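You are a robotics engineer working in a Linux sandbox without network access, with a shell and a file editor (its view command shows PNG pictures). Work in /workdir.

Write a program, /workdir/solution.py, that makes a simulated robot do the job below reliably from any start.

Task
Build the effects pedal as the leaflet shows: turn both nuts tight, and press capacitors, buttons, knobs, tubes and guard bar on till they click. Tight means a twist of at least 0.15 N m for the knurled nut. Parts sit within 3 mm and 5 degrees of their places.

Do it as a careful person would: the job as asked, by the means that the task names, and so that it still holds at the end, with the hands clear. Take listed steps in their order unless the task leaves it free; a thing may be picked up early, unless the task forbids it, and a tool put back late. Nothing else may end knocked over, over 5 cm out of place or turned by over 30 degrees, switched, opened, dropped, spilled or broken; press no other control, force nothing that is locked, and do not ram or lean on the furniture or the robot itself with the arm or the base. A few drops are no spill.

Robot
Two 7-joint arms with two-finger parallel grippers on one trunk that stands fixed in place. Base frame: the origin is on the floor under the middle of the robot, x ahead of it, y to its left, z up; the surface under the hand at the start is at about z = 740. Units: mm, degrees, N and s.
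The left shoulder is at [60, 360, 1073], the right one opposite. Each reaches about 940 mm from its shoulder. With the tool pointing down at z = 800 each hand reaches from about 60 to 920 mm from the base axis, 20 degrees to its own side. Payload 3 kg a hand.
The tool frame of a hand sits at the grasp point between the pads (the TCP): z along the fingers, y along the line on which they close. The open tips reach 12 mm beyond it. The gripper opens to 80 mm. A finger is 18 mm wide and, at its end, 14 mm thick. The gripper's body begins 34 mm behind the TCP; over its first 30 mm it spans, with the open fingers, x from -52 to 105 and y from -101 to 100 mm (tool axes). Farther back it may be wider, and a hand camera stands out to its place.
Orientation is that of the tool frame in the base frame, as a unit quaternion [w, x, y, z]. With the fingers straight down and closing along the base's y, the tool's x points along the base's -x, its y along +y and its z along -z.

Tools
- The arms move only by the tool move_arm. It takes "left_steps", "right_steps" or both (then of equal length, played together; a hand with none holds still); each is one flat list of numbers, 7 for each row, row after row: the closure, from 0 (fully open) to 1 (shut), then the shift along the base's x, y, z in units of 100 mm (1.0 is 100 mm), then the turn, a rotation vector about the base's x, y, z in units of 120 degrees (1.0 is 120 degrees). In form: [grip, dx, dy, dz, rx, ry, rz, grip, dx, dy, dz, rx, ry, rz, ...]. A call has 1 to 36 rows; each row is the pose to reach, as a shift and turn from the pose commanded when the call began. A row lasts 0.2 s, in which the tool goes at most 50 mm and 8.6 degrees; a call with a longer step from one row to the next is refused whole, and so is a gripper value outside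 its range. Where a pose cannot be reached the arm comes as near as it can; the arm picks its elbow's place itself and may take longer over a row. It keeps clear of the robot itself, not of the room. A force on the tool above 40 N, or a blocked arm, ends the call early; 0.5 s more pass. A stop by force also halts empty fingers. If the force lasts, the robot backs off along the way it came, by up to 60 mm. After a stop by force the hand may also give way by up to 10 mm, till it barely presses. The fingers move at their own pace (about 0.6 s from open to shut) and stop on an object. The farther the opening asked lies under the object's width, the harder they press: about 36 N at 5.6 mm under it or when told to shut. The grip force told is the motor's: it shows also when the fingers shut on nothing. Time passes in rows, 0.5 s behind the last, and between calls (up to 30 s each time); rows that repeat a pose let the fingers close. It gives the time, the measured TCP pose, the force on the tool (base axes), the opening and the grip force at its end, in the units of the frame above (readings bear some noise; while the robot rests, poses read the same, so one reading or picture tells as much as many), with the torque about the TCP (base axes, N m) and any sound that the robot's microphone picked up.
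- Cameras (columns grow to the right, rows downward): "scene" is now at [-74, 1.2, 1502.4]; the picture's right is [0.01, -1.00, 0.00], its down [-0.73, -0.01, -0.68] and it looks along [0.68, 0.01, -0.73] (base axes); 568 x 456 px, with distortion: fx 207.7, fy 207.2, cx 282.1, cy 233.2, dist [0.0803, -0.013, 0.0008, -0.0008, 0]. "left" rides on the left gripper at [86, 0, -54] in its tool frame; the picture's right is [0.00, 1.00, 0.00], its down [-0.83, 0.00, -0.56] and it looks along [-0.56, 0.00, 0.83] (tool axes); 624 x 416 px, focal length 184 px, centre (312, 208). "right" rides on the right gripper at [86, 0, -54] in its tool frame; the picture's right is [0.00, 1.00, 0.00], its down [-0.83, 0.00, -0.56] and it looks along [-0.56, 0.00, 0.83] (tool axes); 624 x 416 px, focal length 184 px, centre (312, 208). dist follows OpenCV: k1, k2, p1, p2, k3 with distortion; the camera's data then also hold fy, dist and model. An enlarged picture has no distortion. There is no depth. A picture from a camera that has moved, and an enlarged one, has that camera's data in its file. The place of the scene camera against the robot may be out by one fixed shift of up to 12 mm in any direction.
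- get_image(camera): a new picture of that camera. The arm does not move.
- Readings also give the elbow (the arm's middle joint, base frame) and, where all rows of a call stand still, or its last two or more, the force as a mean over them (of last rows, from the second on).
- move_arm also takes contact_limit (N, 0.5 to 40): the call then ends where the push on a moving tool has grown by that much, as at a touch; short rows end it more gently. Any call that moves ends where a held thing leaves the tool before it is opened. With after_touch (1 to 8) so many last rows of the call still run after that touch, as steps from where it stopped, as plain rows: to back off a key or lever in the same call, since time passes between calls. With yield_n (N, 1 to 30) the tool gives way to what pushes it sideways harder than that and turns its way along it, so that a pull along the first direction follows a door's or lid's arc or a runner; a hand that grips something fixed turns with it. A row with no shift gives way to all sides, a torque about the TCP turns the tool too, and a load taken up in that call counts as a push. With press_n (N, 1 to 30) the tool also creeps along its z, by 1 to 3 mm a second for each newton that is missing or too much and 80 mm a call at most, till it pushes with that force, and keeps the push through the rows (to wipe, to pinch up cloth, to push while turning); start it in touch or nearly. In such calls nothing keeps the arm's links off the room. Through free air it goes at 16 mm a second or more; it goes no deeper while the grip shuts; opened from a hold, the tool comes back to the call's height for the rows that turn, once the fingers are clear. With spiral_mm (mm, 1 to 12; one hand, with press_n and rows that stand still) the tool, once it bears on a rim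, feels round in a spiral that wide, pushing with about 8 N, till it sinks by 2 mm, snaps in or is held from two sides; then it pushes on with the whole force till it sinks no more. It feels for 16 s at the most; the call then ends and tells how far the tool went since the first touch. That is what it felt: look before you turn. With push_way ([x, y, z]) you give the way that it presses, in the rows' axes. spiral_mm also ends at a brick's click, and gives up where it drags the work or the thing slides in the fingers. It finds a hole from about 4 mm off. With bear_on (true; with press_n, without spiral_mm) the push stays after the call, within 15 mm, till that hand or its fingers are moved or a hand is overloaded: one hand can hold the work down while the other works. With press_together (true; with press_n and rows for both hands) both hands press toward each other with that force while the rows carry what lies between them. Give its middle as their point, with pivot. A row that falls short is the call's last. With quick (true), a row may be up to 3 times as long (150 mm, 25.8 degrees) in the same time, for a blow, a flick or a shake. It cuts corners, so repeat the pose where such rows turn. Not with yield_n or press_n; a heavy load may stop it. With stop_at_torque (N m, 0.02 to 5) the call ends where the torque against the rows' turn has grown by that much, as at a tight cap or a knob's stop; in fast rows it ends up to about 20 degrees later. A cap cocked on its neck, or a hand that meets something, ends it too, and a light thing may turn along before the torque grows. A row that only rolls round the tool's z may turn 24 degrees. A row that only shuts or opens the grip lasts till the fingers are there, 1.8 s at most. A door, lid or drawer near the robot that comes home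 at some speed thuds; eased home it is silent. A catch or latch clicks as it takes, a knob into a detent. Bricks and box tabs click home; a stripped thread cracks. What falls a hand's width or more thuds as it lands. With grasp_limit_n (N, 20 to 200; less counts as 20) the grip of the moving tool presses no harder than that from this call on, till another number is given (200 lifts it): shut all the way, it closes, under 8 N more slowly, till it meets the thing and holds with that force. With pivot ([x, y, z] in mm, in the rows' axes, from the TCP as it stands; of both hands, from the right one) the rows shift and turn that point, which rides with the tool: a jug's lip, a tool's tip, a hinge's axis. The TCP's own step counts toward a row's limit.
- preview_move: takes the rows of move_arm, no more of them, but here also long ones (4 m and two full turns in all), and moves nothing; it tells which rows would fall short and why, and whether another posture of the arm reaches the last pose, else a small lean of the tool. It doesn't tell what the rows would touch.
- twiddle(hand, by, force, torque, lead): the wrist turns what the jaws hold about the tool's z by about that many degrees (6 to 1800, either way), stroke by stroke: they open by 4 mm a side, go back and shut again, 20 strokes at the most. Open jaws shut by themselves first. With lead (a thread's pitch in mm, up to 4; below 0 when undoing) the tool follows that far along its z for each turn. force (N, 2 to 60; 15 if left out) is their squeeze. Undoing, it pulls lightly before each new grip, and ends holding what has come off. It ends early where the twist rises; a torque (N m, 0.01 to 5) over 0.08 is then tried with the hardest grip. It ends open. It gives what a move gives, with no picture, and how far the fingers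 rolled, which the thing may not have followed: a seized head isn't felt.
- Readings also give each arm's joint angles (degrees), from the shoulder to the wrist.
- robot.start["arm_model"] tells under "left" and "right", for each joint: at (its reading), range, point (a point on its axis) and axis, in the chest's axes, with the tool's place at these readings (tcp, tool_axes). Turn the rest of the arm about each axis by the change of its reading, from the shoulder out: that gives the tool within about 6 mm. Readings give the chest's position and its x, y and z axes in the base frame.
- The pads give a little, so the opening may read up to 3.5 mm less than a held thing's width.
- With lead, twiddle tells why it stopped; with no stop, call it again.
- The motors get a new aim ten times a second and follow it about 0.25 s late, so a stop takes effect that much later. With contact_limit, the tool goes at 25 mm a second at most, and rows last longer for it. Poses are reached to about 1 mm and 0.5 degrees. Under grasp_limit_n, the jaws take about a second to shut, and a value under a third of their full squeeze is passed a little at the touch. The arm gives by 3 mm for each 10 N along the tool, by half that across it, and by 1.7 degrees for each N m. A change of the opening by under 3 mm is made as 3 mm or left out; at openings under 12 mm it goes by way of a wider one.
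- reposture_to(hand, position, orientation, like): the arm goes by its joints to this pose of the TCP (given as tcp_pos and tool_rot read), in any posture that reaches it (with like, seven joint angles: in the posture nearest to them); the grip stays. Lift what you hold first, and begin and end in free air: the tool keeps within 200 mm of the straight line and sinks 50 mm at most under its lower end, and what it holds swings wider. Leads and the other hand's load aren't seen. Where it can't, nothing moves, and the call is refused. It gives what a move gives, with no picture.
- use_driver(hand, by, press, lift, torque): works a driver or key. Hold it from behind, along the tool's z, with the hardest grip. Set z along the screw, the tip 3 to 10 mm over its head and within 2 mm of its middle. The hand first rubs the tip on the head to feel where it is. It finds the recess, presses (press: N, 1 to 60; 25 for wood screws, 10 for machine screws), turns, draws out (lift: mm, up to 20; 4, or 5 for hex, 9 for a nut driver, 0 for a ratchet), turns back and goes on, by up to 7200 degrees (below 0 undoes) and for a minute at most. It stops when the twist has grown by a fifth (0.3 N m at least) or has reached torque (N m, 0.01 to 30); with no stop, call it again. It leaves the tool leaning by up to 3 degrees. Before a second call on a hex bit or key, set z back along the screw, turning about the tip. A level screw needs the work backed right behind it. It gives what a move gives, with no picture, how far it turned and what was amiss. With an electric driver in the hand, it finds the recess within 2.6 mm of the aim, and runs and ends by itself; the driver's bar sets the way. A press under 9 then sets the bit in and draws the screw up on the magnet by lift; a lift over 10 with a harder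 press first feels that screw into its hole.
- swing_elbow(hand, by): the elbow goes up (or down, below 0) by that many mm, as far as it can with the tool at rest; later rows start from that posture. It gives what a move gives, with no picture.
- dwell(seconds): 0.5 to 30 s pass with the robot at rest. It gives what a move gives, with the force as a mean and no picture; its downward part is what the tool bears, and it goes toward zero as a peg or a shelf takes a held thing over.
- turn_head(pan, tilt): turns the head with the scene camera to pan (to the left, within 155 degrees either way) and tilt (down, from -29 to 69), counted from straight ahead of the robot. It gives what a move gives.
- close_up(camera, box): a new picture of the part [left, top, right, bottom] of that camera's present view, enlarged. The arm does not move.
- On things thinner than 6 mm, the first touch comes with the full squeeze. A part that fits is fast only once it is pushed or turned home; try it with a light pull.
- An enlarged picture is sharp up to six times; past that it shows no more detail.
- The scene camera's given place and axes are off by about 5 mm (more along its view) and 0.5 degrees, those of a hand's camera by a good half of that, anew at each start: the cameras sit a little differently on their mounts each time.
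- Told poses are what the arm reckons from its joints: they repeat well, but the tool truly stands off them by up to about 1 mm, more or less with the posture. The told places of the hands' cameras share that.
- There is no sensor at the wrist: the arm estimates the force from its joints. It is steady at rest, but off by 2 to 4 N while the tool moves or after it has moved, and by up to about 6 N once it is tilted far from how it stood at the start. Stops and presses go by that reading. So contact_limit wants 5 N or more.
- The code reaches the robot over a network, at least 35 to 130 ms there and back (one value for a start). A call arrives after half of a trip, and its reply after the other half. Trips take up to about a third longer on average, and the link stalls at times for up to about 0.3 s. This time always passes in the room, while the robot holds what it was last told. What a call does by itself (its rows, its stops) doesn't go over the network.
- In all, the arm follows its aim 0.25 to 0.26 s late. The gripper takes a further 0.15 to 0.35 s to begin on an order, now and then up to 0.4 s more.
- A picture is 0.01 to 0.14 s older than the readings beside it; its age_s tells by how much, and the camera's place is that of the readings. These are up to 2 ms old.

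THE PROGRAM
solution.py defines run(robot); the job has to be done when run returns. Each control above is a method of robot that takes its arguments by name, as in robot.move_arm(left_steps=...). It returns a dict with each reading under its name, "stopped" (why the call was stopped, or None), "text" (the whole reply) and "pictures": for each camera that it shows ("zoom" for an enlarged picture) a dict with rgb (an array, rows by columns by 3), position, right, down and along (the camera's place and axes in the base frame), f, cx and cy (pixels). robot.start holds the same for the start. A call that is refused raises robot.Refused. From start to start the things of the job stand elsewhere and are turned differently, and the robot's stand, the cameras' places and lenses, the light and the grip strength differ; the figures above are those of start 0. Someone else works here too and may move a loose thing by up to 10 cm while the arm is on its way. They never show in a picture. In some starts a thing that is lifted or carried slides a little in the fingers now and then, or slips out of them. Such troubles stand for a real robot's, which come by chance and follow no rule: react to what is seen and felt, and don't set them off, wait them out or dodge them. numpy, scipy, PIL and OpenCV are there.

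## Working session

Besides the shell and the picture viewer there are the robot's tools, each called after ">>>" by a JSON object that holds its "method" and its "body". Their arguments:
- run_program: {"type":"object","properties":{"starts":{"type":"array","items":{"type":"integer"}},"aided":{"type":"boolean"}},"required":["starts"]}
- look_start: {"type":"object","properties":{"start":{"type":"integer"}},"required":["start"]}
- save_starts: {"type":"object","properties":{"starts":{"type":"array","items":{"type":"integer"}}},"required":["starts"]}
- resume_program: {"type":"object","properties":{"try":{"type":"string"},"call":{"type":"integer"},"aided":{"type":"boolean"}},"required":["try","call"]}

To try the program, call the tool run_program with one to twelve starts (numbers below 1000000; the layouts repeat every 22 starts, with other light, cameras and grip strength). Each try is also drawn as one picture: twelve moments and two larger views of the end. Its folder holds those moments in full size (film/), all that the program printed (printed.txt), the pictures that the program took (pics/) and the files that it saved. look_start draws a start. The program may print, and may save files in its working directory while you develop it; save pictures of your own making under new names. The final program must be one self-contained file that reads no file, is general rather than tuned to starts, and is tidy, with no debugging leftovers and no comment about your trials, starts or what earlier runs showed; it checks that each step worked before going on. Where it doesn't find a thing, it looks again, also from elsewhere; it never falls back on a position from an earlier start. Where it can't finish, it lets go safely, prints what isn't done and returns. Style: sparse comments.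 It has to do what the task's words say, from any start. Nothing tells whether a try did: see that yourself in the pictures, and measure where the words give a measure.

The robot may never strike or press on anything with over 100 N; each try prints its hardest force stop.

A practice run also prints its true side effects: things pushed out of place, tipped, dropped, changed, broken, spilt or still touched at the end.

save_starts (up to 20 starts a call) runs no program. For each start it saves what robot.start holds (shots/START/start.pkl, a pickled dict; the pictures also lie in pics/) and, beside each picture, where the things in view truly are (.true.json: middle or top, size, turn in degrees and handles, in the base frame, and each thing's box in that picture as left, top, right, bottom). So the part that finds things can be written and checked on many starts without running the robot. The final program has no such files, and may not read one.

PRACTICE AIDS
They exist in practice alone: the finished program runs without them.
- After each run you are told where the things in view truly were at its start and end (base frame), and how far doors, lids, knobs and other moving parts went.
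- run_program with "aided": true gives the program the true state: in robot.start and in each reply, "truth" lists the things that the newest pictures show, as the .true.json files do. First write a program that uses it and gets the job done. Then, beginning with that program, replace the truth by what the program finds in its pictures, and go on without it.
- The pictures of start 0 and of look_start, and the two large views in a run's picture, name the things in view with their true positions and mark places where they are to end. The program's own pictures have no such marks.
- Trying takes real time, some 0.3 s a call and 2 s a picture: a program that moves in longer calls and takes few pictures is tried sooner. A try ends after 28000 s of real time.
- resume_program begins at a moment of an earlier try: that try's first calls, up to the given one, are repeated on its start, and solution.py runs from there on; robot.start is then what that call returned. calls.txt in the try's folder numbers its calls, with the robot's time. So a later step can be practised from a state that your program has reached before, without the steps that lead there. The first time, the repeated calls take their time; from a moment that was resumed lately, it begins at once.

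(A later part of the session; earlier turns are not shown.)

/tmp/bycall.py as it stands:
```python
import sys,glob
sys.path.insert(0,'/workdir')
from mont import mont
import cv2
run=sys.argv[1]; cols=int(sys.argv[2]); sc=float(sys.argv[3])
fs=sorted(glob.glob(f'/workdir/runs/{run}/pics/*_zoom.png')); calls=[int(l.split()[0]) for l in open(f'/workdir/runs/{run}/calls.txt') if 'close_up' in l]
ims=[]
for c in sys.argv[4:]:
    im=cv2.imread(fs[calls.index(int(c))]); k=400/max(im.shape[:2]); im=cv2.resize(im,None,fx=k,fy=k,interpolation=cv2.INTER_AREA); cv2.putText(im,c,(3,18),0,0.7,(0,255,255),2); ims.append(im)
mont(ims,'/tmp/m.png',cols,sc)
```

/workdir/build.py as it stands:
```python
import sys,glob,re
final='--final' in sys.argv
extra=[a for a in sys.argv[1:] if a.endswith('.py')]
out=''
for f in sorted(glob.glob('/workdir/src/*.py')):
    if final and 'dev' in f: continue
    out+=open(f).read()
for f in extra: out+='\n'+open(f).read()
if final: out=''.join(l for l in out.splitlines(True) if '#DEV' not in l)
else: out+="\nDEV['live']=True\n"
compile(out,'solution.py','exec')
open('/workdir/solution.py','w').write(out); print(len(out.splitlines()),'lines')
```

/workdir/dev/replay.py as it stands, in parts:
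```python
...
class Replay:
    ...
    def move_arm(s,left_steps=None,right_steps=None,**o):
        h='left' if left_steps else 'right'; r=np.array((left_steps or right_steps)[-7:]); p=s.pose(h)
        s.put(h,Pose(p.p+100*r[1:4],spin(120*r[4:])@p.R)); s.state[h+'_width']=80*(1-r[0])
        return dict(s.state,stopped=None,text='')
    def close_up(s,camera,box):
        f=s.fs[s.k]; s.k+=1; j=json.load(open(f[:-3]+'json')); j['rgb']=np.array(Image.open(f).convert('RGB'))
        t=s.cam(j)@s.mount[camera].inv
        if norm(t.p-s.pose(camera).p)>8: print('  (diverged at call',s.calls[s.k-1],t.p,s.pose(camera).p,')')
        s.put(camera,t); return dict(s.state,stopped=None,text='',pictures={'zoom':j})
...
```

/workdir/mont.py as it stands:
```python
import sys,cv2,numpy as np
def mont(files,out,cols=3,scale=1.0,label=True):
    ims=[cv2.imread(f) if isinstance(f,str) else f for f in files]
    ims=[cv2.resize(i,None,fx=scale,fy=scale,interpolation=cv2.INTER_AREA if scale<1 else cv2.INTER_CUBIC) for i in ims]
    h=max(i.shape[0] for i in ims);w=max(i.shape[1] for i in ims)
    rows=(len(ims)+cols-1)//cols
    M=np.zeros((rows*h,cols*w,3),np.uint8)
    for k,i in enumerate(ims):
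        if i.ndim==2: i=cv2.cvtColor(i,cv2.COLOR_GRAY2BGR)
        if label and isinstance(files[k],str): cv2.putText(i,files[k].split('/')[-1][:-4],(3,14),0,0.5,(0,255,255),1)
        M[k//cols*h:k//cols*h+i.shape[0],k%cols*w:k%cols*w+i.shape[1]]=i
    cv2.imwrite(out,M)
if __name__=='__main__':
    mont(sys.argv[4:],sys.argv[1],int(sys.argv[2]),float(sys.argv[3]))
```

```bash
cd /workdir && python /tmp/bycall.py 033_start118 4 1 279 281 305 307 332 334 345 348 && cp /tmp/m.png /tmp/m1.png && python /tmp/bycall.py 035_start131 4 1 326 328 352 354 && python mont.py /tmp/m2.png 1 1 /tmp/m1.png /tmp/m.png
```

```text
(no output)
```

View /tmp/m2.png

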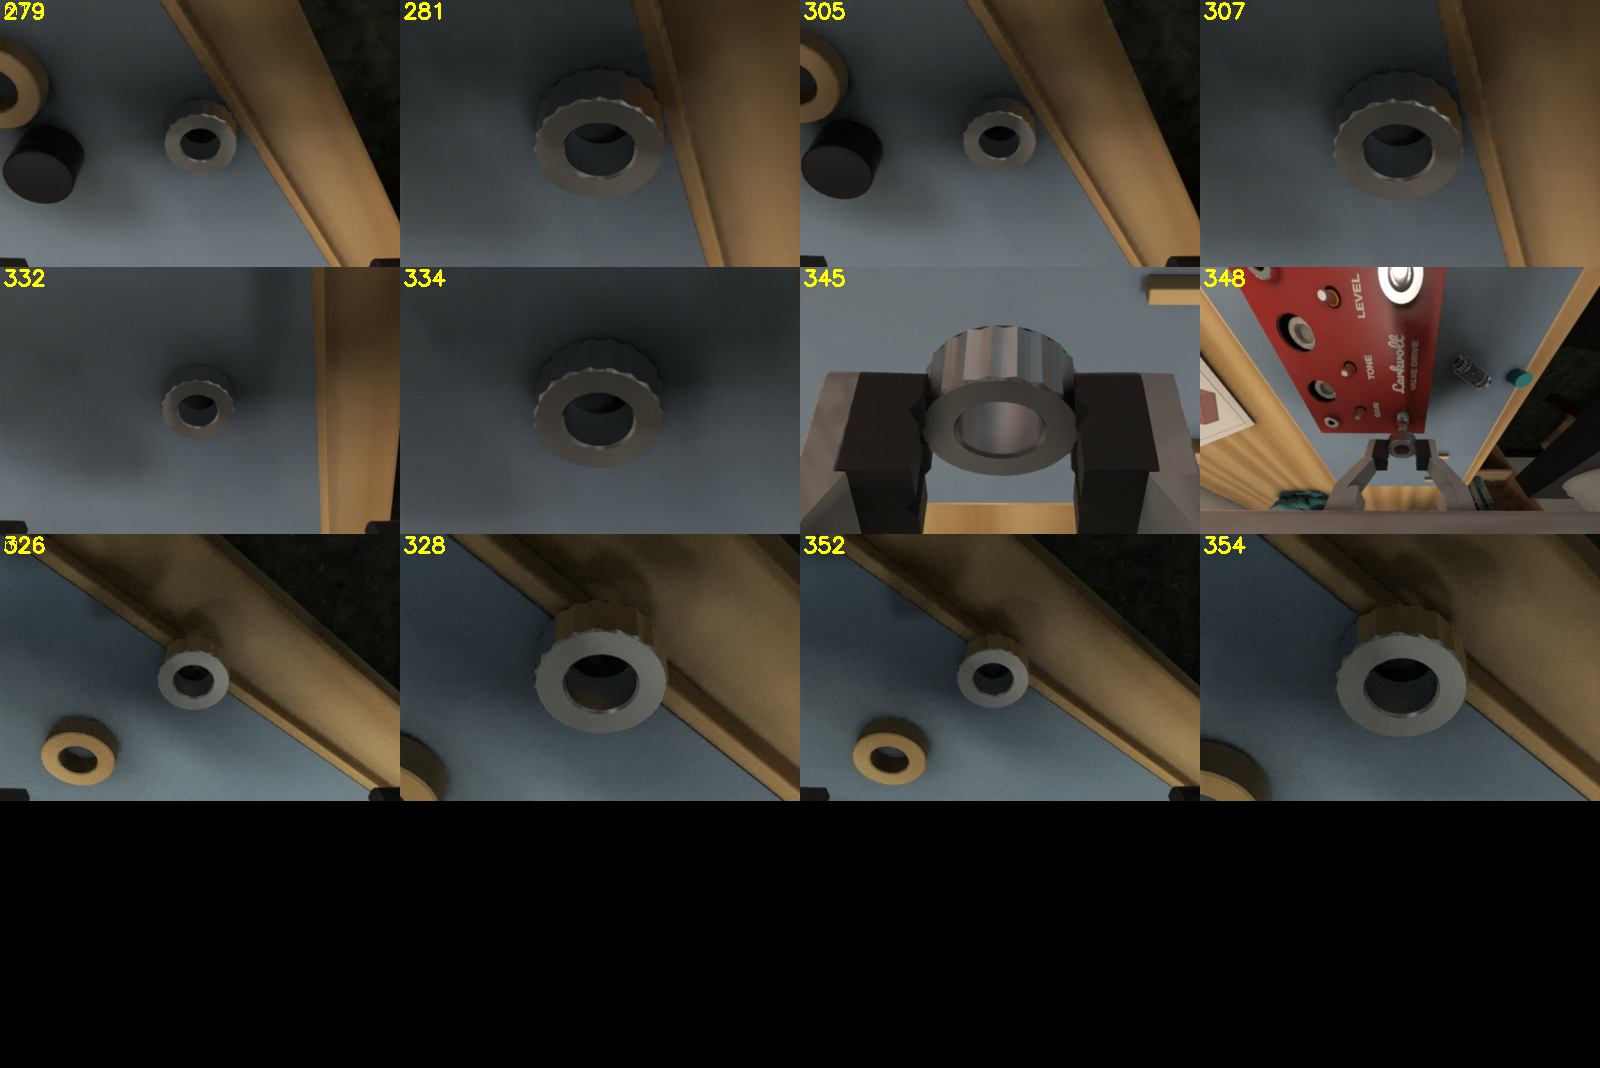

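```bash
cd /workdir && cat > solution.py <<'E'
import numpy as np
def run(robot):
    def say(tag, r):
        print(tag, [r.get(k) for k in ("t", "right_tcp_pos", "right_tool_rot", "right_width", "right_grip_force", "right_contact_force", "stopped")])
        print("   ", r["text"][:400].replace("\n", " | "))
    def pic():
        robot.close_up(camera="right", box=[232, 250, 392, 357])
    say("start", robot.start)
    pic()
    say("grip", robot.move_arm(right_steps=[1, 0, 0, 0, 0, 0, 0] * 3)); pic()
    say("lift10", robot.move_arm(right_steps=[1, 0, 0, .033, 0, 0, 0, 1, 0, 0, .066, 0, 0, 0] + [1, 0, 0, .1, 0, 0, 0] * 2)); pic()
    say("lift42", robot.move_arm(right_steps=[1, 0, 0, .1, 0, 0, 0, 1, 0, 0, .21, 0, 0, 0] + [1, 0, 0, .32, 0, 0, 0] * 2)); pic()
E
```

```text
(no output)
```

>>> {"method": "resume_program", "body": {"try": "035_start131", "call": 333}}

```text
start 131: the program ran to its end; ended at 620 s after 7 calls; force stops 0; side effects: none; picture: runs/036_start131/film.png
truly, at the start (base frame, mm): circuit board middle [543.0, 202.0, 776.0], turned 48.0 degrees; transformer middle [773.0, 59.0, 761.0], turned 50.0 degrees; pedal cover middle [690.0, 185.0, 772.0], turned -90.0 degrees; blue capacitor middle [751.0, -198.0, 756.0], turned 99.0 degrees; blue capacitor middle [767.0, -344.0, 756.0], turned -6.0 degrees; knurled nut middle [468.0, -330.0, 754.0], turned 130.0 degrees; knurled nut middle [478.0, -200.0, 754.0], turned -143.0 degrees; foot button middle [588.0, 68.0, 756.0], turned 66.0 degrees; foot button middle [626.0, -189.0, 756.0], turned 0.0 degrees; cream knob middle [668.0, -232.0, 757.0], turned 8.0 degrees; yellow knob middle [552.0, -156.0, 757.0], turned 147.0 degrees; teal knob middle [711.0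, -165.0, 757.0], turned -60.0 degrees; amplifier tube middle [581.0, -296.0, 759.0], turned 58.0 degrees; amplifier tube middle [632.0, -229.0, 759.0], turned 52.0 degrees; guard bar middle [740.0, -290.0, 783.0], turned -90.0 degrees; pedal base middle [655.0, -60.0, 783.0], turned -90.0 degrees
truly, at the end (base frame, mm): circuit board middle [680.0, -58.0, 787.0], turned -92.0 degrees; transformer middle [620.0, -55.0, 772.0], turned 88.0 degrees; pedal cover middle [654.0, -56.0, 778.0], turned -92.0 degrees; blue capacitor middle [696.0, -5.0, 779.0], turned -111.0 degrees; blue capacitor middle [692.0, -111.0, 779.0], turned 127.0 degrees; knurled nut middle [456.0, -337.0, 752.0], turned 99.0 degrees; knurled nut middle [620.0, -3.0, 802.0], turned -146.0 degrees; foot button middle [588.0, 68.0, 756.0], turned 66.0 degrees; foot button middle [626.0, -189.0, 756.0], turned 0.0 degrees; cream knob middle [668.0, -232.0, 757.0], turned 8.0 degrees; yellow knob middle [552.0, -156.0, 757.0], turned 147.0 degrees; teal knob middle [711.0, -165.0, 757.0], turned -60.0 degrees; amplifier tube middle [581.0, -296.0, 759.0], turned 58.0 degrees; amplifier tube middle [632.0, -229.0, 759.0], turned 52.0 degrees; guard bar middle [740.0, -290.0, 783.0], turned -90.0 degrees; pedal kit board middle [635.0, -60.0, 749.0], turned -90.0 degrees
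start [615.8, [468.6, -328.9, 764.2], [-0.002, -0.385, 0.923, -0.002], 33.6, 0.1, [-0.4, 1.3, 0.5], None]
    t: 615.8 | left_tcp_pos: [550.7, 559.6, 968.1] | left_tool_rot: [0.0, -0.001, 1.0, 0.0] | left_contact_force: [-0.4, -1.3, 0.9] | left_moment: [0.12, -0.24, 0.01] | left_width: 33.9 | left_grip_force: 0.1 | left_joint angles: [-13.3, 4.6, -8.8, 129.2, 1.0, 46.2, -22.8] | left_elbow: [161.0, 397.0, 1381.1] | right_tcp_pos: [468.6, -328.9, 764.2] | right_tool_rot: [-0.002, -0.385, 0.923, -0.002] | right_contact_force: [-
grip [617.4, [468.6, -328.9, 764.1], [-0.002, -0.385, 0.923, -0.002], 23.0, 31.8, [-0.4, 1.3, 0.1], None]
    t: 617.4 | left_tcp_pos: [550.8, 559.6, 968.1] | left_tool_rot: [0.0, -0.001, 1.0, 0.0] | left_contact_force: [-0.4, -1.3, 0.8] | left_mean force: [-0.4, -1.28, 0.85] | left_moment: [0.12, -0.23, 0.01] | left_width: 33.9 | left_grip_force: 0.1 | left_joint angles: [-13.3, 4.6, -8.8, 129.2, 1.0, 46.2, -22.8] | left_elbow: [161.0, 397.0, 1381.1] | right_tcp_pos: [468.6, -328.9, 764.1] | right_tool_rot: [-0.002, -0.385, 0
lift10 [618.8, [468.3, -328.8, 773.9], [-0.002, -0.385, 0.923, -0.002], 23.0, 31.0, [0.2, 0.5, -2.2], None]
    t: 618.8 | left_tcp_pos: [550.8, 559.6, 968.1] | left_tool_rot: [0.0, -0.001, 1.0, 0.0] | left_contact_force: [-0.4, -1.4, 0.8] | left_moment: [0.13, -0.24, 0.02] | left_width: 33.9 | left_grip_force: 0.1 | left_joint angles: [-13.3, 4.6, -8.8, 129.2, 1.0, 46.2, -22.8] | left_elbow: [161.0, 397.0, 1381.1] | right_tcp_pos: [468.3, -328.8, 773.9] | right_tool_rot: [-0.002, -0.385, 0.923, -0.002] | right_contact_force: [0
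lift42 [620.1, [467.6, -329.0, 805.8], [-0.005, -0.385, 0.923, 0.0], 0.0, 24.2, [-0.8, 1.2, 0.2], 'stopped in row 4 (right hand): the held thing left the tool; the commanded pose is now the measured one']
    t: 620.1 | left_tcp_pos: [550.7, 559.5, 968.1] | left_tool_rot: [0.0, -0.001, 1.0, 0.0] | left_contact_force: [-0.8, -1.1, 0.8] | left_moment: [0.23, -0.25, 0.08] | left_width: 33.9 | left_grip_force: 0.2 | left_joint angles: [-13.3, 4.6, -8.8, 129.2, 1.0, 46.2, -22.8] | left_elbow: [161.0, 397.0, 1381.1] | right_tcp_pos: [467.6, -329.0, 805.8] | right_tool_rot: [-0.005, -0.385, 0.923, 0.0] | right_contact_force: [-0.8
```

```bash
cd /workdir && cp final_c.py solution.py; python mont.py /tmp/m.png 2 1 runs/036_start131/pics/*_zoom.png; ls runs/036_start131/pics | tail; cat runs/036_start131/printed.txt | cut -c1-150 | grep -v '^ '
```

```text
377_zoom.json
377_zoom.png
380_zoom.json
380_zoom.png
382_zoom.json
382_zoom.png
384_zoom.json
384_zoom.png
start [615.8, [468.6, -328.9, 764.2], [-0.002, -0.385, 0.923, -0.002], 33.6, 0.1, [-0.4, 1.3, 0.5], None]
grip [617.4, [468.6, -328.9, 764.1], [-0.002, -0.385, 0.923, -0.002], 23.0, 31.8, [-0.4, 1.3, 0.1], None]
lift10 [618.8, [468.3, -328.8, 773.9], [-0.002, -0.385, 0.923, -0.002], 23.0, 31.0, [0.2, 0.5, -2.2], None]
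lift42 [620.1, [467.6, -329.0, 805.8], [-0.005, -0.385, 0.923, 0.0], 0.0, 24.2, [-0.8, 1.2, 0.2], 'stopped in row 4 (right hand): the held thing left 
```

View /tmp/m.png

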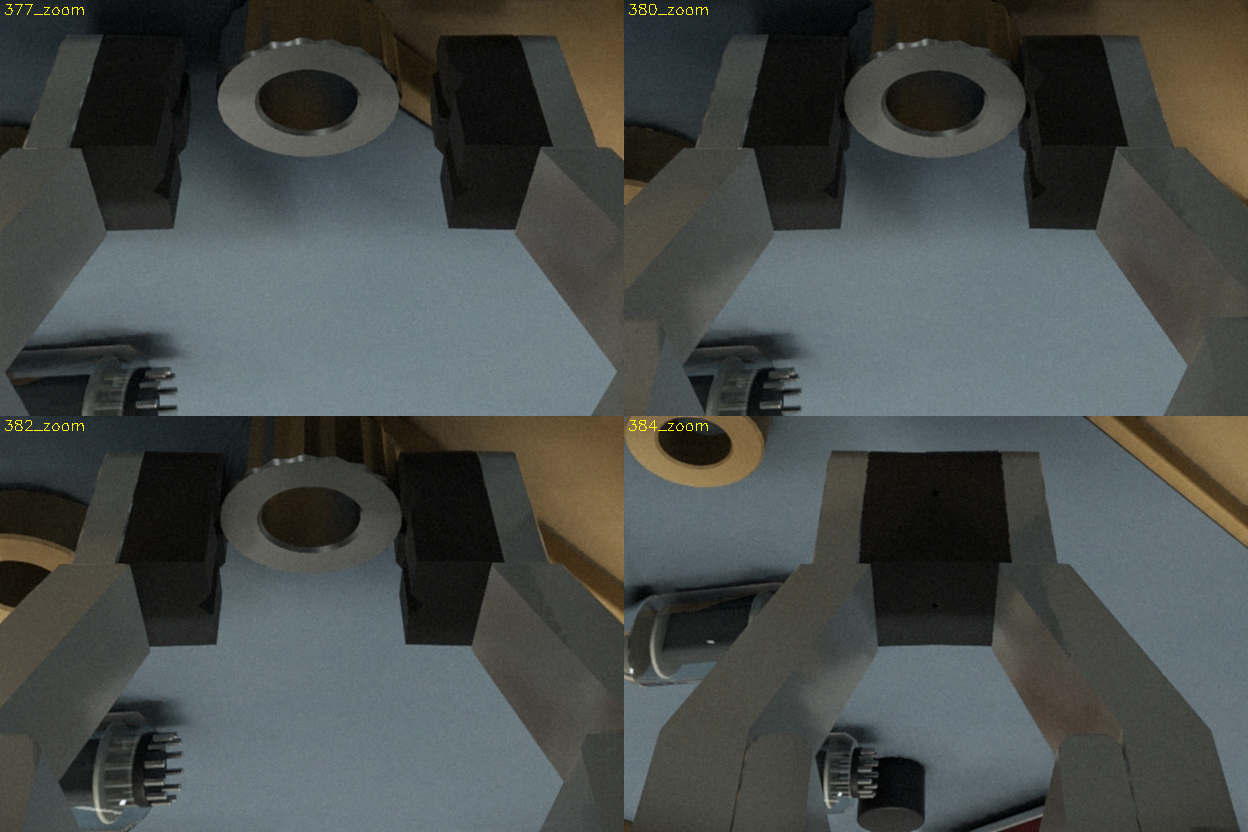

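```bash
cd /workdir && python build.py --final && python -c "import solution" && cp solution.py final_d.py && diff final_c.py final_d.py; awk 'length>130' solution.py | wc -l
```

```text
2532 lines
865c865
< CAPACITOR = plain_kind("capacitor", 7, 10, 0.1, BLUE, lambda t: ramp(t[..., 1] - t[..., 0], 0.2, 0.45))
---
> CAPACITOR = plain_kind("capacitor", 7, 10, 0.1, BLUE, lambda t: ramp(t[..., 1] - t[..., 0], 0.2, 0.45) * ramp(t[..., 1], 0, 0.15))
1019c1019,1022
<             thing.score *= 1 - 0.4 * ramp(-self.bench.inside(thing.pose.p), 50, 110)
---
>             coarse = ramp(self.pictures[self.source[cell]].scale(point), 1.1, 0.7) * (kind in (NUT, TUBE))
>             thing.score *= 1 - 0.45 * max(coarse, ramp(-self.bench.inside(thing.pose.p), 50, 110))
>             if kind.round:
>                 thing.score = min(thing.score, 1.2 - 1.1 * self.bench.screened(thing.points, self.eye, []))
1230,1231c1233,1234
<     fit = Fit(BAR, stood(stand), pictures, (1, 1, 1, 1, 1, 1))
<     return fit.quality > 0.5 and fit.seen > 0.5
---
>     fits = [Fit(BAR, stood(stand), [picture], (1, 1, 1, 1, 1, 1)) for picture in pictures]
>     return any(fit.quality > 0.32 and fit.seen > 0.5 for fit in fits)
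0
```

>>> {"method": "run_program", "body": {"starts": [131,126,134,135,136,137,138,139,140,141,142,143]}}

```text
start 131: the program ran to its end; ended at 1320 s after 776 calls; force stops 0; side effects: none; picture: runs/037_start131/film.png
truly, at the start (base frame, mm): circuit board middle [543.0, 202.0, 776.0], turned 48.0 degrees; transformer middle [773.0, 59.0, 761.0], turned 50.0 degrees; pedal cover middle [690.0, 185.0, 772.0], turned -90.0 degrees; blue capacitor middle [751.0, -198.0, 756.0], turned 99.0 degrees; blue capacitor middle [767.0, -344.0, 756.0], turned -6.0 degrees; knurled nut middle [468.0, -330.0, 754.0], turned 130.0 degrees; knurled nut middle [478.0, -200.0, 754.0], turned -143.0 degrees; foot button middle [588.0, 68.0, 756.0], turned 66.0 degrees; foot button middle [626.0, -189.0, 756.0], turned 0.0 degrees; cream knob middle [668.0, -232.0, 757.0], turned 8.0 degrees; yellow knob middle [552.0, -156.0, 757.0], turned 147.0 degrees; teal knob middle [711.0, -165.0, 757.0], turned -60.0 degrees; amplifier tube middle [581.0, -296.0, 759.0], turned 58.0 degrees; amplifier tube middle [632.0, -229.0, 759.0], turned 52.0 degrees; guard bar middle [740.0, -290.0, 783.0], turned -90.0 degrees; pedal base middle [655.0, -60.0, 783.0], turned -90.0 degrees
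truly, at the end (base frame, mm): circuit board middle [682.0, -60.0, 787.0], turned -91.0 degrees; transformer middle [621.0, -59.0, 772.0], turned 89.0 degrees; pedal cover middle [655.0, -59.0, 778.0], turned -90.0 degrees; blue capacitor middle [696.0, -7.0, 779.0], turned 70.0 degrees; blue capacitor middle [695.0, -113.0, 779.0], turned 141.0 degrees; knurled nut middle [619.0, -111.0, 802.0], turned 142.0 degrees; knurled nut middle [620.0, -7.0, 802.0], turned -163.0 degrees; foot button middle [619.0, -111.0, 816.0], turned 65.0 degrees; foot button middle [620.0, -7.0, 816.0], turned 14.0 degrees; cream knob middle [663.0, -16.0, 807.0], turned 8.0 degrees; yellow knob middle [663.0, -60.0, 807.0], turned 147.0 degrees; teal knob middle [662.0, -104.0, 807.0], turned -61.0 degrees; amplifier tube middle [695.0, -84.0, 811.0], turned 136.0 degrees; amplifier tube middle [696.0, -36.0, 811.0], turned -163.0 degrees; guard bar middle [695.0, -60.0, 827.0], turned -90.0 degrees; blue plug middle [921.0, -547.0, 746.0], turned 90.0 degrees
Setback: the fingers shut at 0 mm on the capacitor.
Setback: the capacitor slipped out of the left hand.
The pedal is built.

start 126: the program ran to its end; ended at 1359 s after 766 calls; force stops 0; side effects: none; picture: runs/037_start126/film.png
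truly, at the start (base frame, mm): circuit board middle [600.0, 285.0, 778.0], turned -90.0 degrees; transformer middle [566.0, 164.0, 761.0], turned 81.0 degrees; pedal cover middle [744.0, 319.0, 772.0], turned 139.0 degrees; blue capacitor middle [839.0, -88.0, 756.0], turned 39.0 degrees; blue capacitor middle [814.0, -33.0, 756.0], turned -148.0 degrees; knurled nut middle [582.0, -148.0, 754.0], turned -102.0 degrees; knurled nut middle [517.0, 115.0, 754.0], turned 79.0 degrees; foot button middle [598.0, -60.0, 756.0], turned 147.0 degrees; foot button middle [822.0, 37.0, 756.0], turned 65.0 degrees; cream knob middle [530.0, -191.0, 757.0], turned 8.0 degrees; yellow knob middle [749.0, -165.0, 757.0], turned -84.0 degrees; teal knob middle [694.0, -148.0, 757.0], turned -180.0 degrees; amplifier tube middle [518.0, -129.0, 759.0], turned -29.0 degrees; amplifier tube middle [590.0, -13.0, 759.0], turned -127.0 degrees; guard bar middle [790.0, -190.0, 783.0], turned -90.0 degrees; pedal base middle [705.0, 40.0, 783.0], turned -90.0 degrees
truly, at the end (base frame, mm): circuit board middle [736.0, 32.0, 787.0], turned -94.0 degrees; transformer middle [676.0, 36.0, 772.0], turned 86.0 degrees; pedal cover middle [710.0, 34.0, 778.0], turned -94.0 degrees; blue capacitor middle [746.0, -22.0, 779.0], turned 158.0 degrees; blue capacitor middle [754.0, 84.0, 779.0], turned -114.0 degrees; knurled nut middle [670.0, -15.0, 802.0], turned -108.0 degrees; knurled nut middle [678.0, 88.0, 802.0], turned 74.0 degrees; foot button middle [678.0, 88.0, 816.0], turned -171.0 degrees; foot button middle [670.0, -15.0, 816.0], turned 2.0 degrees; cream knob middle [720.0, 77.0, 807.0], turned 19.0 degrees; yellow knob middle [717.0, 33.0, 807.0], turned -103.0 degrees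; teal knob middle [714.0, -10.0, 807.0], turned -124.0 degrees; amplifier tube middle [749.0, 7.0, 811.0], turned -46.0 degrees; amplifier tube middle [752.0, 55.0, 811.0], turned -167.0 degrees; guard bar middle [750.0, 31.0, 827.0], turned -94.0 degrees
Setback: the capacitor seems to have moved.
Setback: the capacitor is not where it was seen.
The pedal is built.

start 134: the program ran to its end; ended at 1366 s after 767 calls; force stops 0; side effects: none; picture: runs/037_start134/film.png
truly, at the start (base frame, mm): circuit board middle [470.0, 158.0, 777.0], turned 146.0 degrees; transformer middle [602.0, 65.0, 761.0], turned -80.0 degrees; pedal cover middle [640.0, 185.0, 772.0], turned -90.0 degrees; blue capacitor middle [643.0, -300.0, 756.0], turned -68.0 degrees; blue capacitor middle [730.0, 77.0, 756.0], turned 22.0 degrees; knurled nut middle [569.0, -246.0, 754.0], turned -115.0 degrees; knurled nut middle [575.0, -301.0, 754.0], turned 31.0 degrees; foot button middle [444.0, -123.0, 756.0], turned -98.0 degrees; foot button middle [404.0, -173.0, 752.0], turned -9.0 degrees; cream knob middle [735.0, -142.0, 757.0], turned 66.0 degrees; yellow knob middle [436.0, -256.0, 757.0], turned 78.0 degrees; teal knob middle [659.0, -178.0, 757.0], turned 74.0 degrees; amplifier tube middle [456.0, -29.0, 759.0], turned -164.0 degrees; amplifier tube middle [705.0, -62.0, 759.0], turned 136.0 degrees; guard bar middle [690.0, -290.0, 783.0], turned -90.0 degrees; pedal base middle [605.0, -60.0, 783.0], turned -90.0 degrees
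truly, at the end (base frame, mm): circuit board middle [631.0, -62.0, 787.0], turned -91.0 degrees; transformer middle [571.0, -61.0, 772.0], turned -90.0 degrees; pedal cover middle [605.0, -62.0, 778.0], turned -91.0 degrees; blue capacitor middle [646.0, -9.0, 779.0], turned -110.0 degrees; blue capacitor middle [645.0, -115.0, 779.0], turned -50.0 degrees; knurled nut middle [569.0, -9.0, 802.0], turned -161.0 degrees; knurled nut middle [568.0, -113.0, 802.0], turned 20.0 degrees; foot button middle [568.0, -113.0, 816.0], turned -99.0 degrees; foot button middle [569.0, -9.0, 816.0], turned -99.0 degrees; cream knob middle [613.0, -18.0, 807.0], turned 80.0 degrees; yellow knob middle [612.0, -62.0, 807.0], turned 93.0 degrees; teal knob middle [612.0, -106.0, 807.0], turned 74.0 degrees; amplifier tube middle [646.0, -38.0, 811.0], turned -165.0 degrees; amplifier tube middle [645.0, -86.0, 811.0], turned 136.0 degrees; guard bar middle [645.0, -62.0, 827.0], turned -91.0 degrees; blue plug middle [871.0, -547.0, 746.0], turned 90.0 degrees
Setback: the circuit board seems to have moved.
Setback: the circuit board is not where it was seen.
The pedal is built.

start 135: the program ran to its end; ended at 1421 s after 784 calls; force stops 0; side effects: none; picture: runs/037_start135/film.png
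truly, at the start (base frame, mm): circuit board middle [483.0, 278.0, 774.0], turned 28.0 degrees; transformer middle [527.0, -116.0, 761.0], turned -136.0 degrees; pedal cover middle [654.0, 310.0, 772.0], turned -80.0 degrees; blue capacitor middle [429.0, -64.0, 756.0], turned 17.0 degrees; blue capacitor middle [513.0, 5.0, 756.0], turned -18.0 degrees; knurled nut middle [472.0, -3.0, 754.0], turned 162.0 degrees; knurled nut middle [694.0, 11.0, 754.0], turned -173.0 degrees; foot button middle [453.0, -164.0, 756.0], turned -82.0 degrees; foot button middle [595.0, -123.0, 756.0], turned -28.0 degrees; cream knob middle [394.0, -182.0, 749.0], turned -93.0 degrees; yellow knob middle [424.0, -107.0, 757.0], turned -168.0 degrees; teal knob middle [730.0, -236.0, 757.0], turned -109.0 degrees; amplifier tube middle [405.0, -310.0, 750.0], turned -163.0 degrees; amplifier tube middle [741.0, -72.0, 759.0], turned 37.0 degrees; guard bar middle [690.0, -190.0, 783.0], turned -90.0 degrees; pedal base middle [605.0, 40.0, 783.0], turned -90.0 degrees
truly, at the end (base frame, mm): circuit board middle [633.0, 39.0, 787.0], turned -90.0 degrees; transformer middle [573.0, 39.0, 772.0], turned -90.0 degrees; pedal cover middle [607.0, 39.0, 778.0], turned -90.0 degrees; blue capacitor middle [648.0, -14.0, 779.0], turned -49.0 degrees; knurled nut middle [571.0, -13.0, 802.0], turned 136.0 degrees; knurled nut middle [570.0, 91.0, 802.0], turned -86.0 degrees; foot button middle [570.0, 91.0, 816.0], turned -66.0 degrees; foot button middle [571.0, -13.0, 816.0], turned 3.0 degrees; cream knob middle [614.0, 83.0, 807.0], turned -90.0 degrees; yellow knob middle [614.0, 39.0, 807.0], turned -167.0 degrees; teal knob middle [615.0, -5.0, 807.0], turned -3.0 degrees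; amplifier tube middle [647.0, 63.0, 811.0], turned -163.0 degrees; amplifier tube middle [647.0, 15.0, 811.0], turned 138.0 degrees; guard bar middle [647.0, 39.0, 827.0], turned -90.0 degrees; teal t-shirt middle [879.0, 532.0, 783.0], its own corners (two of the hem, then the upper outer ends) [[971.0, 542.0, 743.0], [868.0, 517.0, 743.0], [962.0, 644.0, 755.0], [947.0, 473.0, 741.0]], the middle of its top edge [769.0, 564.0, 745.0], 12% lying open; purple plug middle [871.0, -517.0, 746.0], turned 90.0 degrees
Setback: the circuit board slipped out of the left hand.
Setback: the nut is not where it was seen.
The pedal is built.

start 136: the program ran to its end; ended at 1240 s after 716 calls; force stops 0; side effects: none; picture: runs/037_start136/film.png
truly, at the start (base frame, mm): circuit board middle [466.0, 191.0, 775.0], turned 130.0 degrees; transformer middle [681.0, -186.0, 761.0], turned 62.0 degrees; pedal cover middle [643.0, 223.0, 772.0], turned 26.0 degrees; blue capacitor middle [422.0, -326.0, 756.0], turned -51.0 degrees; blue capacitor middle [435.0, -182.0, 756.0], turned -94.0 degrees; knurled nut middle [731.0, -70.0, 754.0], turned -23.0 degrees; knurled nut middle [605.0, -236.0, 754.0], turned -30.0 degrees; foot button middle [511.0, -248.0, 756.0], turned -157.0 degrees; foot button middle [630.0, -313.0, 756.0], turned 33.0 degrees; cream knob middle [430.0, -265.0, 757.0], turned -33.0 degrees; yellow knob middle [520.0, -45.0, 757.0], turned 82.0 degrees; teal knob middle [528.0, -173.0, 757.0], turned 83.0 degrees; amplifier tube middle [422.0, -130.0, 759.0], turned 82.0 degrees; amplifier tube middle [486.0, -134.0, 759.0], turned 19.0 degrees; guard bar middle [690.0, -290.0, 783.0], turned -90.0 degrees; pedal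 base middle [605.0, -60.0, 783.0], turned -90.0 degrees
truly, at the end (base frame, mm): circuit board middle [631.0, -61.0, 787.0], turned -91.0 degrees; transformer middle [572.0, -60.0, 772.0], turned 89.0 degrees; pedal cover middle [605.0, -61.0, 778.0], turned -91.0 degrees; blue capacitor middle [644.0, -115.0, 779.0], turned -50.0 degrees; blue capacitor middle [646.0, -9.0, 779.0], turned -111.0 degrees; knurled nut middle [570.0, -8.0, 802.0], turned 2.0 degrees; knurled nut middle [568.0, -112.0, 802.0], turned -3.0 degrees; foot button middle [568.0, -112.0, 816.0], turned -142.0 degrees; foot button middle [570.0, -8.0, 816.0], turned 61.0 degrees; cream knob middle [613.0, -17.0, 807.0], turned -53.0 degrees; yellow knob middle [612.0, -61.0, 807.0], turned 156.0 degrees; teal knob middle [611.0, -105.0, 807.0], turned 96.0 degrees; amplifier tube middle [646.0, -38.0, 811.0], turned -164.0 degrees; amplifier tube middle [645.0, -86.0, 811.0], turned -44.0 degrees; guard bar middle [645.0, -61.0, 827.0], turned -91.0 degrees; blue plug middle [871.0, -547.0, 746.0], turned 90.0 degrees
Setback: the capacitor slipped out of the right hand.
The pedal is built.

start 137: the program ran to its end; ended at 1249 s after 808 calls; force stops 0; side effects: none; picture: runs/037_start137/film.png
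truly, at the start (base frame, mm): circuit board middle [600.0, 235.0, 778.0], turned -90.0 degrees; transformer middle [767.0, -130.0, 761.0], turned -2.0 degrees; pedal cover middle [740.0, 235.0, 772.0], turned -90.0 degrees; blue capacitor middle [550.0, 26.0, 756.0], turned -59.0 degrees; blue capacitor middle [579.0, 135.0, 756.0], turned -45.0 degrees; knurled nut middle [686.0, 123.0, 754.0], turned -165.0 degrees; knurled nut middle [592.0, -75.0, 754.0], turned -61.0 degrees; foot button middle [835.0, -65.0, 756.0], turned -71.0 degrees; foot button middle [525.0, -80.0, 756.0], turned -178.0 degrees; cream knob middle [625.0, -202.0, 757.0], turned 141.0 degrees; yellow knob middle [755.0, -262.0, 757.0], turned -70.0 degrees; teal knob middle [816.0, 52.0, 757.0], turned -85.0 degrees; amplifier tube middle [581.0, -121.0, 759.0], turned -93.0 degrees; amplifier tube middle [683.0, -174.0, 759.0], turned -43.0 degrees; guard bar middle [790.0, -240.0, 783.0], turned -90.0 degrees; pedal base middle [705.0, -10.0, 783.0], turned -90.0 degrees
truly, at the end (base frame, mm): circuit board middle [731.0, -9.0, 787.0], turned -90.0 degrees; transformer middle [771.0, -95.0, 767.0], turned 0.0 degrees; pedal cover middle [740.0, 235.0, 772.0], turned -90.0 degrees; blue capacitor middle [550.0, 26.0, 756.0], turned -59.0 degrees; blue capacitor middle [579.0, 135.0, 756.0], turned -45.0 degrees; knurled nut middle [686.0, 123.0, 754.0], turned -165.0 degrees; knurled nut middle [592.0, -75.0, 754.0], turned -61.0 degrees; foot button middle [835.0, -65.0, 756.0], turned -71.0 degrees; foot button middle [525.0, -80.0, 756.0], turned -178.0 degrees; cream knob middle [625.0, -202.0, 757.0], turned 141.0 degrees; yellow knob middle [755.0, -262.0, 757.0], turned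 -70.0 degrees; teal knob middle [575.0, -20.0, 757.0], turned -101.0 degrees; amplifier tube middle [581.0, -121.0, 759.0], turned -93.0 degrees; amplifier tube middle [683.0, -174.0, 759.0], turned -43.0 degrees; guard bar middle [790.0, -240.0, 783.0], turned -90.0 degrees
Setback: the transformer slipped out of the right hand.
Setback: the transformer slipped out of the right hand.
Setback: the transformer is not where it was seen.
Setback: the transformer is not where it was seen.
Setback: the transformer is not where it was seen.
Setback: the transformer is not where it was seen.
Setback: the transformer is not where it was seen.
Setback: the transformer is not where it was seen.
Setback: the transformer is not where it was seen.
Setback: the transformer is not where it was seen.
Setback: the transformer is not where it was seen.
Setback: the transformer is not where it was seen.
Setback: the transformer is not where it was seen.
Stopped: the transformer could not be fitted.
Not done: transformer, capacitor, capacitor, cover, nut, nut, button, button, cream knob, yellow knob, teal knob, tube, tube, guard bar

start 138: the program ran to its end; ended at 1444 s after 824 calls; force stops 0; side effects: none; picture: runs/037_start138/film.png
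truly, at the start (base frame, mm): circuit board middle [563.0, 265.0, 777.0], turned -75.0 degrees; transformer middle [468.0, 242.0, 761.0], turned -53.0 degrees; pedal cover middle [743.0, 211.0, 772.0], turned -90.0 degrees; blue capacitor middle [456.0, 140.0, 747.0], turned -180.0 degrees; blue capacitor middle [627.0, 117.0, 756.0], turned 21.0 degrees; knurled nut middle [623.0, 153.0, 754.0], turned 77.0 degrees; knurled nut middle [672.0, -120.0, 754.0], turned 92.0 degrees; foot button middle [754.0, 43.0, 756.0], turned -65.0 degrees; foot button middle [788.0, -201.0, 756.0], turned 151.0 degrees; cream knob middle [504.0, -29.0, 757.0], turned -89.0 degrees; yellow knob middle [443.0, -76.0, 749.0], turned -94.0 degrees; teal knob middle [538.0, 38.0, 757.0], turned -127.0 degrees; amplifier tube middle [483.0, -131.0, 759.0], turned -91.0 degrees; amplifier tube middle [786.0, -131.0, 759.0], turned 122.0 degrees; guard bar middle [740.0, -240.0, 783.0], turned -90.0 degrees; pedal base middle [655.0, -10.0, 783.0], turned -90.0 degrees
truly, at the end (base frame, mm): circuit board middle [684.0, -13.0, 787.0], turned -90.0 degrees; transformer middle [623.0, -12.0, 772.0], turned -91.0 degrees; pedal cover middle [658.0, -13.0, 778.0], turned -90.0 degrees; blue capacitor middle [697.0, -66.0, 779.0], turned -26.0 degrees; blue capacitor middle [698.0, 40.0, 779.0], turned -108.0 degrees; knurled nut middle [622.0, 40.0, 802.0], turned 27.0 degrees; knurled nut middle [621.0, -64.0, 802.0], turned 35.0 degrees; foot button middle [622.0, 40.0, 816.0], turned 4.0 degrees; foot button middle [621.0, -64.0, 816.0], turned -164.0 degrees; cream knob middle [665.0, 32.0, 807.0], turned -75.0 degrees; yellow knob middle [665.0, -12.0, 807.0], turned 116.0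 degrees; teal knob middle [664.0, -56.0, 807.0], turned -126.0 degrees; amplifier tube middle [698.0, -37.0, 811.0], turned 137.0 degrees; amplifier tube middle [698.0, 11.0, 811.0], turned -164.0 degrees; guard bar middle [698.0, -13.0, 827.0], turned -90.0 degrees; teal t-shirt middle [929.0, 482.0, 783.0], its own corners (two of the hem, then the upper outer ends) [[1021.0, 492.0, 743.0], [918.0, 467.0, 743.0], [1012.0, 594.0, 755.0], [997.0, 423.0, 741.0]], the middle of its top edge [819.0, 514.0, 745.0], 12% lying open
Setback: the circuit board seems to have moved.
Setback: the circuit board is not where it was seen.
Setback: the nut slipped out of the right hand.
The pedal is built.

start 139: the program ran to its end; ended at 1476 s after 827 calls; force stops 0; side effects: none; picture: runs/037_start139/film.png
truly, at the start (base frame, mm): circuit board middle [550.0, 235.0, 778.0], turned -90.0 degrees; transformer middle [593.0, -156.0, 761.0], turned 175.0 degrees; pedal cover middle [701.0, 272.0, 772.0], turned 138.0 degrees; blue capacitor middle [762.0, -76.0, 756.0], turned 156.0 degrees; blue capacitor middle [566.0, 75.0, 756.0], turned 6.0 degrees; knurled nut middle [475.0, -62.0, 754.0], turned 114.0 degrees; knurled nut middle [596.0, -203.0, 754.0], turned 37.0 degrees; foot button middle [488.0, 130.0, 756.0], turned -64.0 degrees; foot button middle [507.0, -142.0, 756.0], turned 54.0 degrees; cream knob middle [442.0, -185.0, 749.0], turned 79.0 degrees; yellow knob middle [445.0, -348.0, 749.0], turned -73.0 degrees; teal knob middle [518.0, -10.0, 757.0], turned 45.0 degrees; amplifier tube middle [668.0, -254.0, 759.0], turned -110.0 degrees; amplifier tube middle [799.0, -277.0, 759.0], turned -1.0 degrees; guard bar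 middle [740.0, -240.0, 783.0], turned -90.0 degrees; pedal base middle [655.0, -10.0, 783.0], turned -90.0 degrees
truly, at the end (base frame, mm): circuit board middle [684.0, -10.0, 787.0], turned -91.0 degrees; transformer middle [624.0, -9.0, 772.0], turned -91.0 degrees; pedal cover middle [658.0, -9.0, 778.0], turned -91.0 degrees; blue capacitor middle [699.0, 43.0, 779.0], turned 72.0 degrees; blue capacitor middle [697.0, -63.0, 779.0], turned -50.0 degrees; knurled nut middle [623.0, 43.0, 802.0], turned 111.0 degrees; knurled nut middle [621.0, -61.0, 802.0], turned 39.0 degrees; foot button middle [623.0, 43.0, 816.0], turned -66.0 degrees; foot button middle [621.0, -61.0, 816.0], turned 53.0 degrees; cream knob middle [666.0, 34.0, 807.0], turned -172.0 degrees; yellow knob middle [665.0, -10.0, 807.0], turned 52.0 degrees; teal knob middle [665.0, -54.0, 807.0], turned 43.0 degrees; amplifier tube middle [699.0, 14.0, 811.0], turned -166.0 degrees; amplifier tube middle [698.0, -34.0, 811.0], turned -44.0 degrees; guard bar middle [698.0, -10.0, 827.0], turned -91.0 degrees; teal t-shirt middle [929.0, 482.0, 783.0], its own corners (two of the hem, then the upper outer ends) [[1021.0, 492.0, 743.0], [918.0, 467.0, 743.0], [1012.0, 594.0, 755.0], [997.0, 423.0, 741.0]], the middle of its top edge [819.0, 514.0, 745.0], 12% lying open
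Setback: the capacitor slipped out of the left hand.
The pedal is built.

start 140: the program ran to its end; ended at 1233 s after 687 calls; force stops 0; side effects: none; picture: runs/037_start140/film.png
truly, at the start (base frame, mm): circuit board middle [461.0, 322.0, 775.0], turned 150.0 degrees; transformer middle [539.0, 162.0, 761.0], turned 90.0 degrees; pedal cover middle [640.0, 285.0, 772.0], turned -90.0 degrees; blue capacitor middle [404.0, -278.0, 750.0], turned 175.0 degrees; blue capacitor middle [518.0, 102.0, 756.0], turned 105.0 degrees; knurled nut middle [431.0, -192.0, 754.0], turned 155.0 degrees; knurled nut middle [500.0, -78.0, 754.0], turned -112.0 degrees; foot button middle [482.0, -210.0, 756.0], turned 123.0 degrees; foot button middle [728.0, -75.0, 756.0], turned -35.0 degrees; cream knob middle [745.0, -233.0, 757.0], turned 112.0 degrees; yellow knob middle [607.0, -149.0, 757.0], turned -173.0 degrees; teal knob middle [431.0, 65.0, 757.0], turned 102.0 degrees; amplifier tube middle [638.0, -108.0, 759.0], turned 60.0 degrees; amplifier tube middle [489.0, 59.0, 759.0], turned -124.0 degrees; guard bar middle [690.0, -190.0, 783.0], turned -90.0 degrees; pedal base middle [605.0, 40.0, 783.0], turned -90.0 degrees
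truly, at the end (base frame, mm): circuit board middle [632.0, 43.0, 787.0], turned -91.0 degrees; transformer middle [572.0, 43.0, 772.0], turned 89.0 degrees; pedal cover middle [606.0, 43.0, 778.0], turned -91.0 degrees; blue capacitor middle [647.0, 95.0, 779.0], turned 174.0 degrees; blue capacitor middle [646.0, -11.0, 779.0], turned 108.0 degrees; knurled nut middle [570.0, 95.0, 802.0], turned 148.0 degrees; knurled nut middle [569.0, -9.0, 802.0], turned -134.0 degrees; foot button middle [569.0, -9.0, 816.0], turned 137.0 degrees; foot button middle [570.0, 95.0, 816.0], turned -35.0 degrees; cream knob middle [614.0, 87.0, 807.0], turned 180.0 degrees; yellow knob middle [613.0, 43.0, 807.0], turned -128.0 degrees; teal knob middle [613.0, -1.0, 807.0], turned 176.0 degrees; amplifier tube middle [646.0, 18.0, 811.0], turned -43.0 degrees; amplifier tube middle [647.0, 66.0, 811.0], turned -164.0 degrees; guard bar middle [646.0, 43.0, 827.0], turned -91.0 degrees; teal t-shirt middle [879.0, 532.0, 783.0], its own corners (two of the hem, then the upper outer ends) [[971.0, 542.0, 743.0], [868.0, 517.0, 743.0], [962.0, 644.0, 755.0], [947.0, 473.0, 741.0]], the middle of its top edge [769.0, 564.0, 745.0], 12% lying open
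The pedal is built.

start 141: the program ran to its end; ended at 1237 s after 700 calls; force stops 0; side effects: none; picture: runs/037_start141/film.png
truly, at the start (base frame, mm): circuit board middle [293.0, 268.0, 770.0], turned 76.0 degrees; transformer middle [421.0, 137.0, 761.0], turned -68.0 degrees; pedal cover middle [496.0, 283.0, 772.0], turned -138.0 degrees; blue capacitor middle [563.0, 70.0, 756.0], turned -12.0 degrees; blue capacitor middle [275.0, 28.0, 756.0], turned 0.0 degrees; knurled nut middle [277.0, -90.0, 754.0], turned 145.0 degrees; knurled nut middle [390.0, -239.0, 754.0], turned -49.0 degrees; foot button middle [283.0, -179.0, 756.0], turned -66.0 degrees; foot button middle [338.0, -91.0, 756.0], turned -107.0 degrees; cream knob middle [584.0, -12.0, 757.0], turned 124.0 degrees; yellow knob middle [269.0, -22.0, 757.0], turned 43.0 degrees; teal knob middle [506.0, -137.0, 757.0], turned -159.0 degrees; amplifier tube middle [549.0, -77.0, 759.0], turned 86.0 degrees; amplifier tube middle [278.0, -296.0, 759.0], turned 84.0 degrees; guard bar middle [540.0, -240.0, 783.0], turned -90.0 degrees; leaflet middle [764.0, 31.0, 873.0], turned -94.0 degrees
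truly, at the end (base frame, mm): circuit board middle [483.0, -10.0, 787.0], turned -90.0 degrees; transformer middle [422.0, -9.0, 772.0], turned -90.0 degrees; pedal cover middle [457.0, -10.0, 778.0], turned -90.0 degrees; blue capacitor middle [496.0, -63.0, 779.0], turned 109.0 degrees; knurled nut middle [420.0, -61.0, 802.0], turned 132.0 degrees; knurled nut middle [421.0, 43.0, 802.0], turned -36.0 degrees; foot button middle [420.0, -61.0, 816.0], turned -22.0 degrees; foot button middle [421.0, 43.0, 816.0], turned -78.0 degrees; cream knob middle [464.0, 35.0, 807.0], turned 142.0 degrees; yellow knob middle [464.0, -9.0, 807.0], turned 58.0 degrees; teal knob middle [463.0, -53.0, 807.0], turned 155.0 degrees; amplifier tube middle [497.0, 14.0, 811.0], turned -163.0 degrees; amplifier tube middle [497.0, -34.0, 811.0], turned -44.0 degrees; guard bar middle [497.0, -10.0, 827.0], turned -90.0 degrees; teal t-shirt middle [729.0, 482.0, 783.0], its own corners (two of the hem, then the upper outer ends) [[821.0, 492.0, 743.0], [718.0, 467.0, 743.0], [812.0, 594.0, 755.0], [797.0, 423.0, 741.0]], the middle of its top edge [619.0, 514.0, 745.0], 12% lying open; purple plug middle [721.0, -567.0, 746.0], turned 90.0 degrees
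The pedal is built.

start 142: the program ran to its end; ended at 1484 s after 857 calls; force stops 0; side effects: none; picture: runs/037_start142/film.png
truly, at the start (base frame, mm): circuit board middle [606.0, 185.0, 770.0], turned -63.0 degrees; transformer middle [756.0, 224.0, 761.0], turned -105.0 degrees; pedal cover middle [822.0, 339.0, 772.0], turned -176.0 degrees; blue capacitor middle [658.0, 90.0, 756.0], turned -4.0 degrees; blue capacitor middle [892.0, -90.0, 756.0], turned -31.0 degrees; knurled nut middle [729.0, -54.0, 754.0], turned 161.0 degrees; knurled nut middle [567.0, 51.0, 754.0], turned 19.0 degrees; foot button middle [627.0, -41.0, 756.0], turned 35.0 degrees; foot button middle [622.0, 72.0, 756.0], turned -178.0 degrees; cream knob middle [863.0, 155.0, 757.0], turned 161.0 degrees; yellow knob middle [809.0, -102.0, 757.0], turned 172.0 degrees; teal knob middle [546.0, -109.0, 749.0], turned -75.0 degrees; amplifier tube middle [580.0, -22.0, 759.0], turned 110.0 degrees; amplifier tube middle [659.0, -150.0, 759.0], turned -170.0 degrees; guard bar middle [840.0, -140.0, 783.0], turned -90.0 degrees; pedal base middle [755.0, 90.0, 783.0], turned -90.0 degrees
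truly, at the end (base frame, mm): circuit board middle [782.0, 88.0, 787.0], turned -95.0 degrees; transformer middle [722.0, 93.0, 772.0], turned -95.0 degrees; pedal cover middle [756.0, 91.0, 778.0], turned -94.0 degrees; blue capacitor middle [800.0, 140.0, 779.0], turned -112.0 degrees; blue capacitor middle [792.0, 34.0, 779.0], turned -69.0 degrees; knurled nut middle [715.0, 41.0, 802.0], turned 108.0 degrees; knurled nut middle [724.0, 145.0, 802.0], turned 13.0 degrees; foot button middle [715.0, 41.0, 816.0], turned 47.0 degrees; foot button middle [724.0, 145.0, 816.0], turned 147.0 degrees; cream knob middle [766.0, 134.0, 807.0], turned -98.0 degrees; yellow knob middle [763.0, 90.0, 807.0], turned 167.0 degrees; teal knob middle [759.0, 46.0, 807.0], turned -79.0 degrees; amplifier tube middle [798.0, 111.0, 811.0], turned -167.0 degrees; amplifier tube middle [794.0, 63.0, 811.0], turned 88.0 degrees; guard bar middle [796.0, 87.0, 827.0], turned -94.0 degrees
The pedal is built.

start 143: the program ran to its end; ended at 1400 s after 811 calls; force stops 0; side effects: none; picture: runs/037_start143/film.png
truly, at the start (base frame, mm): circuit board middle [593.0, 115.0, 777.0], turned 98.0 degrees; transformer middle [501.0, -65.0, 758.0], turned 110.0 degrees; pedal cover middle [742.0, 209.0, 772.0], turned 22.0 degrees; blue capacitor middle [581.0, -151.0, 756.0], turned 104.0 degrees; blue capacitor middle [503.0, -318.0, 747.0], turned -178.0 degrees; knurled nut middle [576.0, -289.0, 754.0], turned 35.0 degrees; knurled nut middle [530.0, -270.0, 754.0], turned 18.0 degrees; foot button middle [803.0, 85.0, 756.0], turned 13.0 degrees; foot button middle [543.0, -166.0, 756.0], turned -67.0 degrees; cream knob middle [811.0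, -197.0, 757.0], turned -118.0 degrees; yellow knob middle [753.0, -317.0, 757.0], turned -133.0 degrees; teal knob middle [609.0, -7.0, 757.0], turned -118.0 degrees; amplifier tube middle [744.0, -206.0, 759.0], turned 25.0 degrees; amplifier tube middle [602.0, -61.0, 759.0], turned -66.0 degrees; guard bar middle [790.0, -290.0, 783.0], turned -90.0 degrees; pedal base middle [705.0, -60.0, 783.0], turned -90.0 degrees
truly, at the end (base frame, mm): circuit board middle [732.0, -59.0, 787.0], turned -90.0 degrees; transformer middle [672.0, -59.0, 772.0], turned 90.0 degrees; pedal cover middle [705.0, -59.0, 778.0], turned -90.0 degrees; blue capacitor middle [745.0, -112.0, 779.0], turned 129.0 degrees; blue capacitor middle [746.0, -6.0, 779.0], turned 116.0 degrees; knurled nut middle [670.0, -110.0, 802.0], turned 18.0 degrees; knurled nut middle [670.0, -6.0, 802.0], turned 14.0 degrees; foot button middle [670.0, -6.0, 816.0], turned -2.0 degrees; foot button middle [670.0, -110.0, 816.0], turned -52.0 degrees; cream knob middle [713.0, -14.0, 807.0], turned -88.0 degrees; yellow knob middle [713.0, -58.0, 807.0], turned -89.0 degrees; teal knob middle [712.0, -102.0, 807.0], turned 122.0 degrees; amplifier tube middle [746.0, -83.0, 811.0], turned -43.0 degrees; amplifier tube middle [746.0, -35.0, 811.0], turned 16.0 degrees; guard bar middle [745.0, -59.0, 827.0], turned -90.0 degrees
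Setback: the transformer is not where it was seen.
The pedal is built.
```

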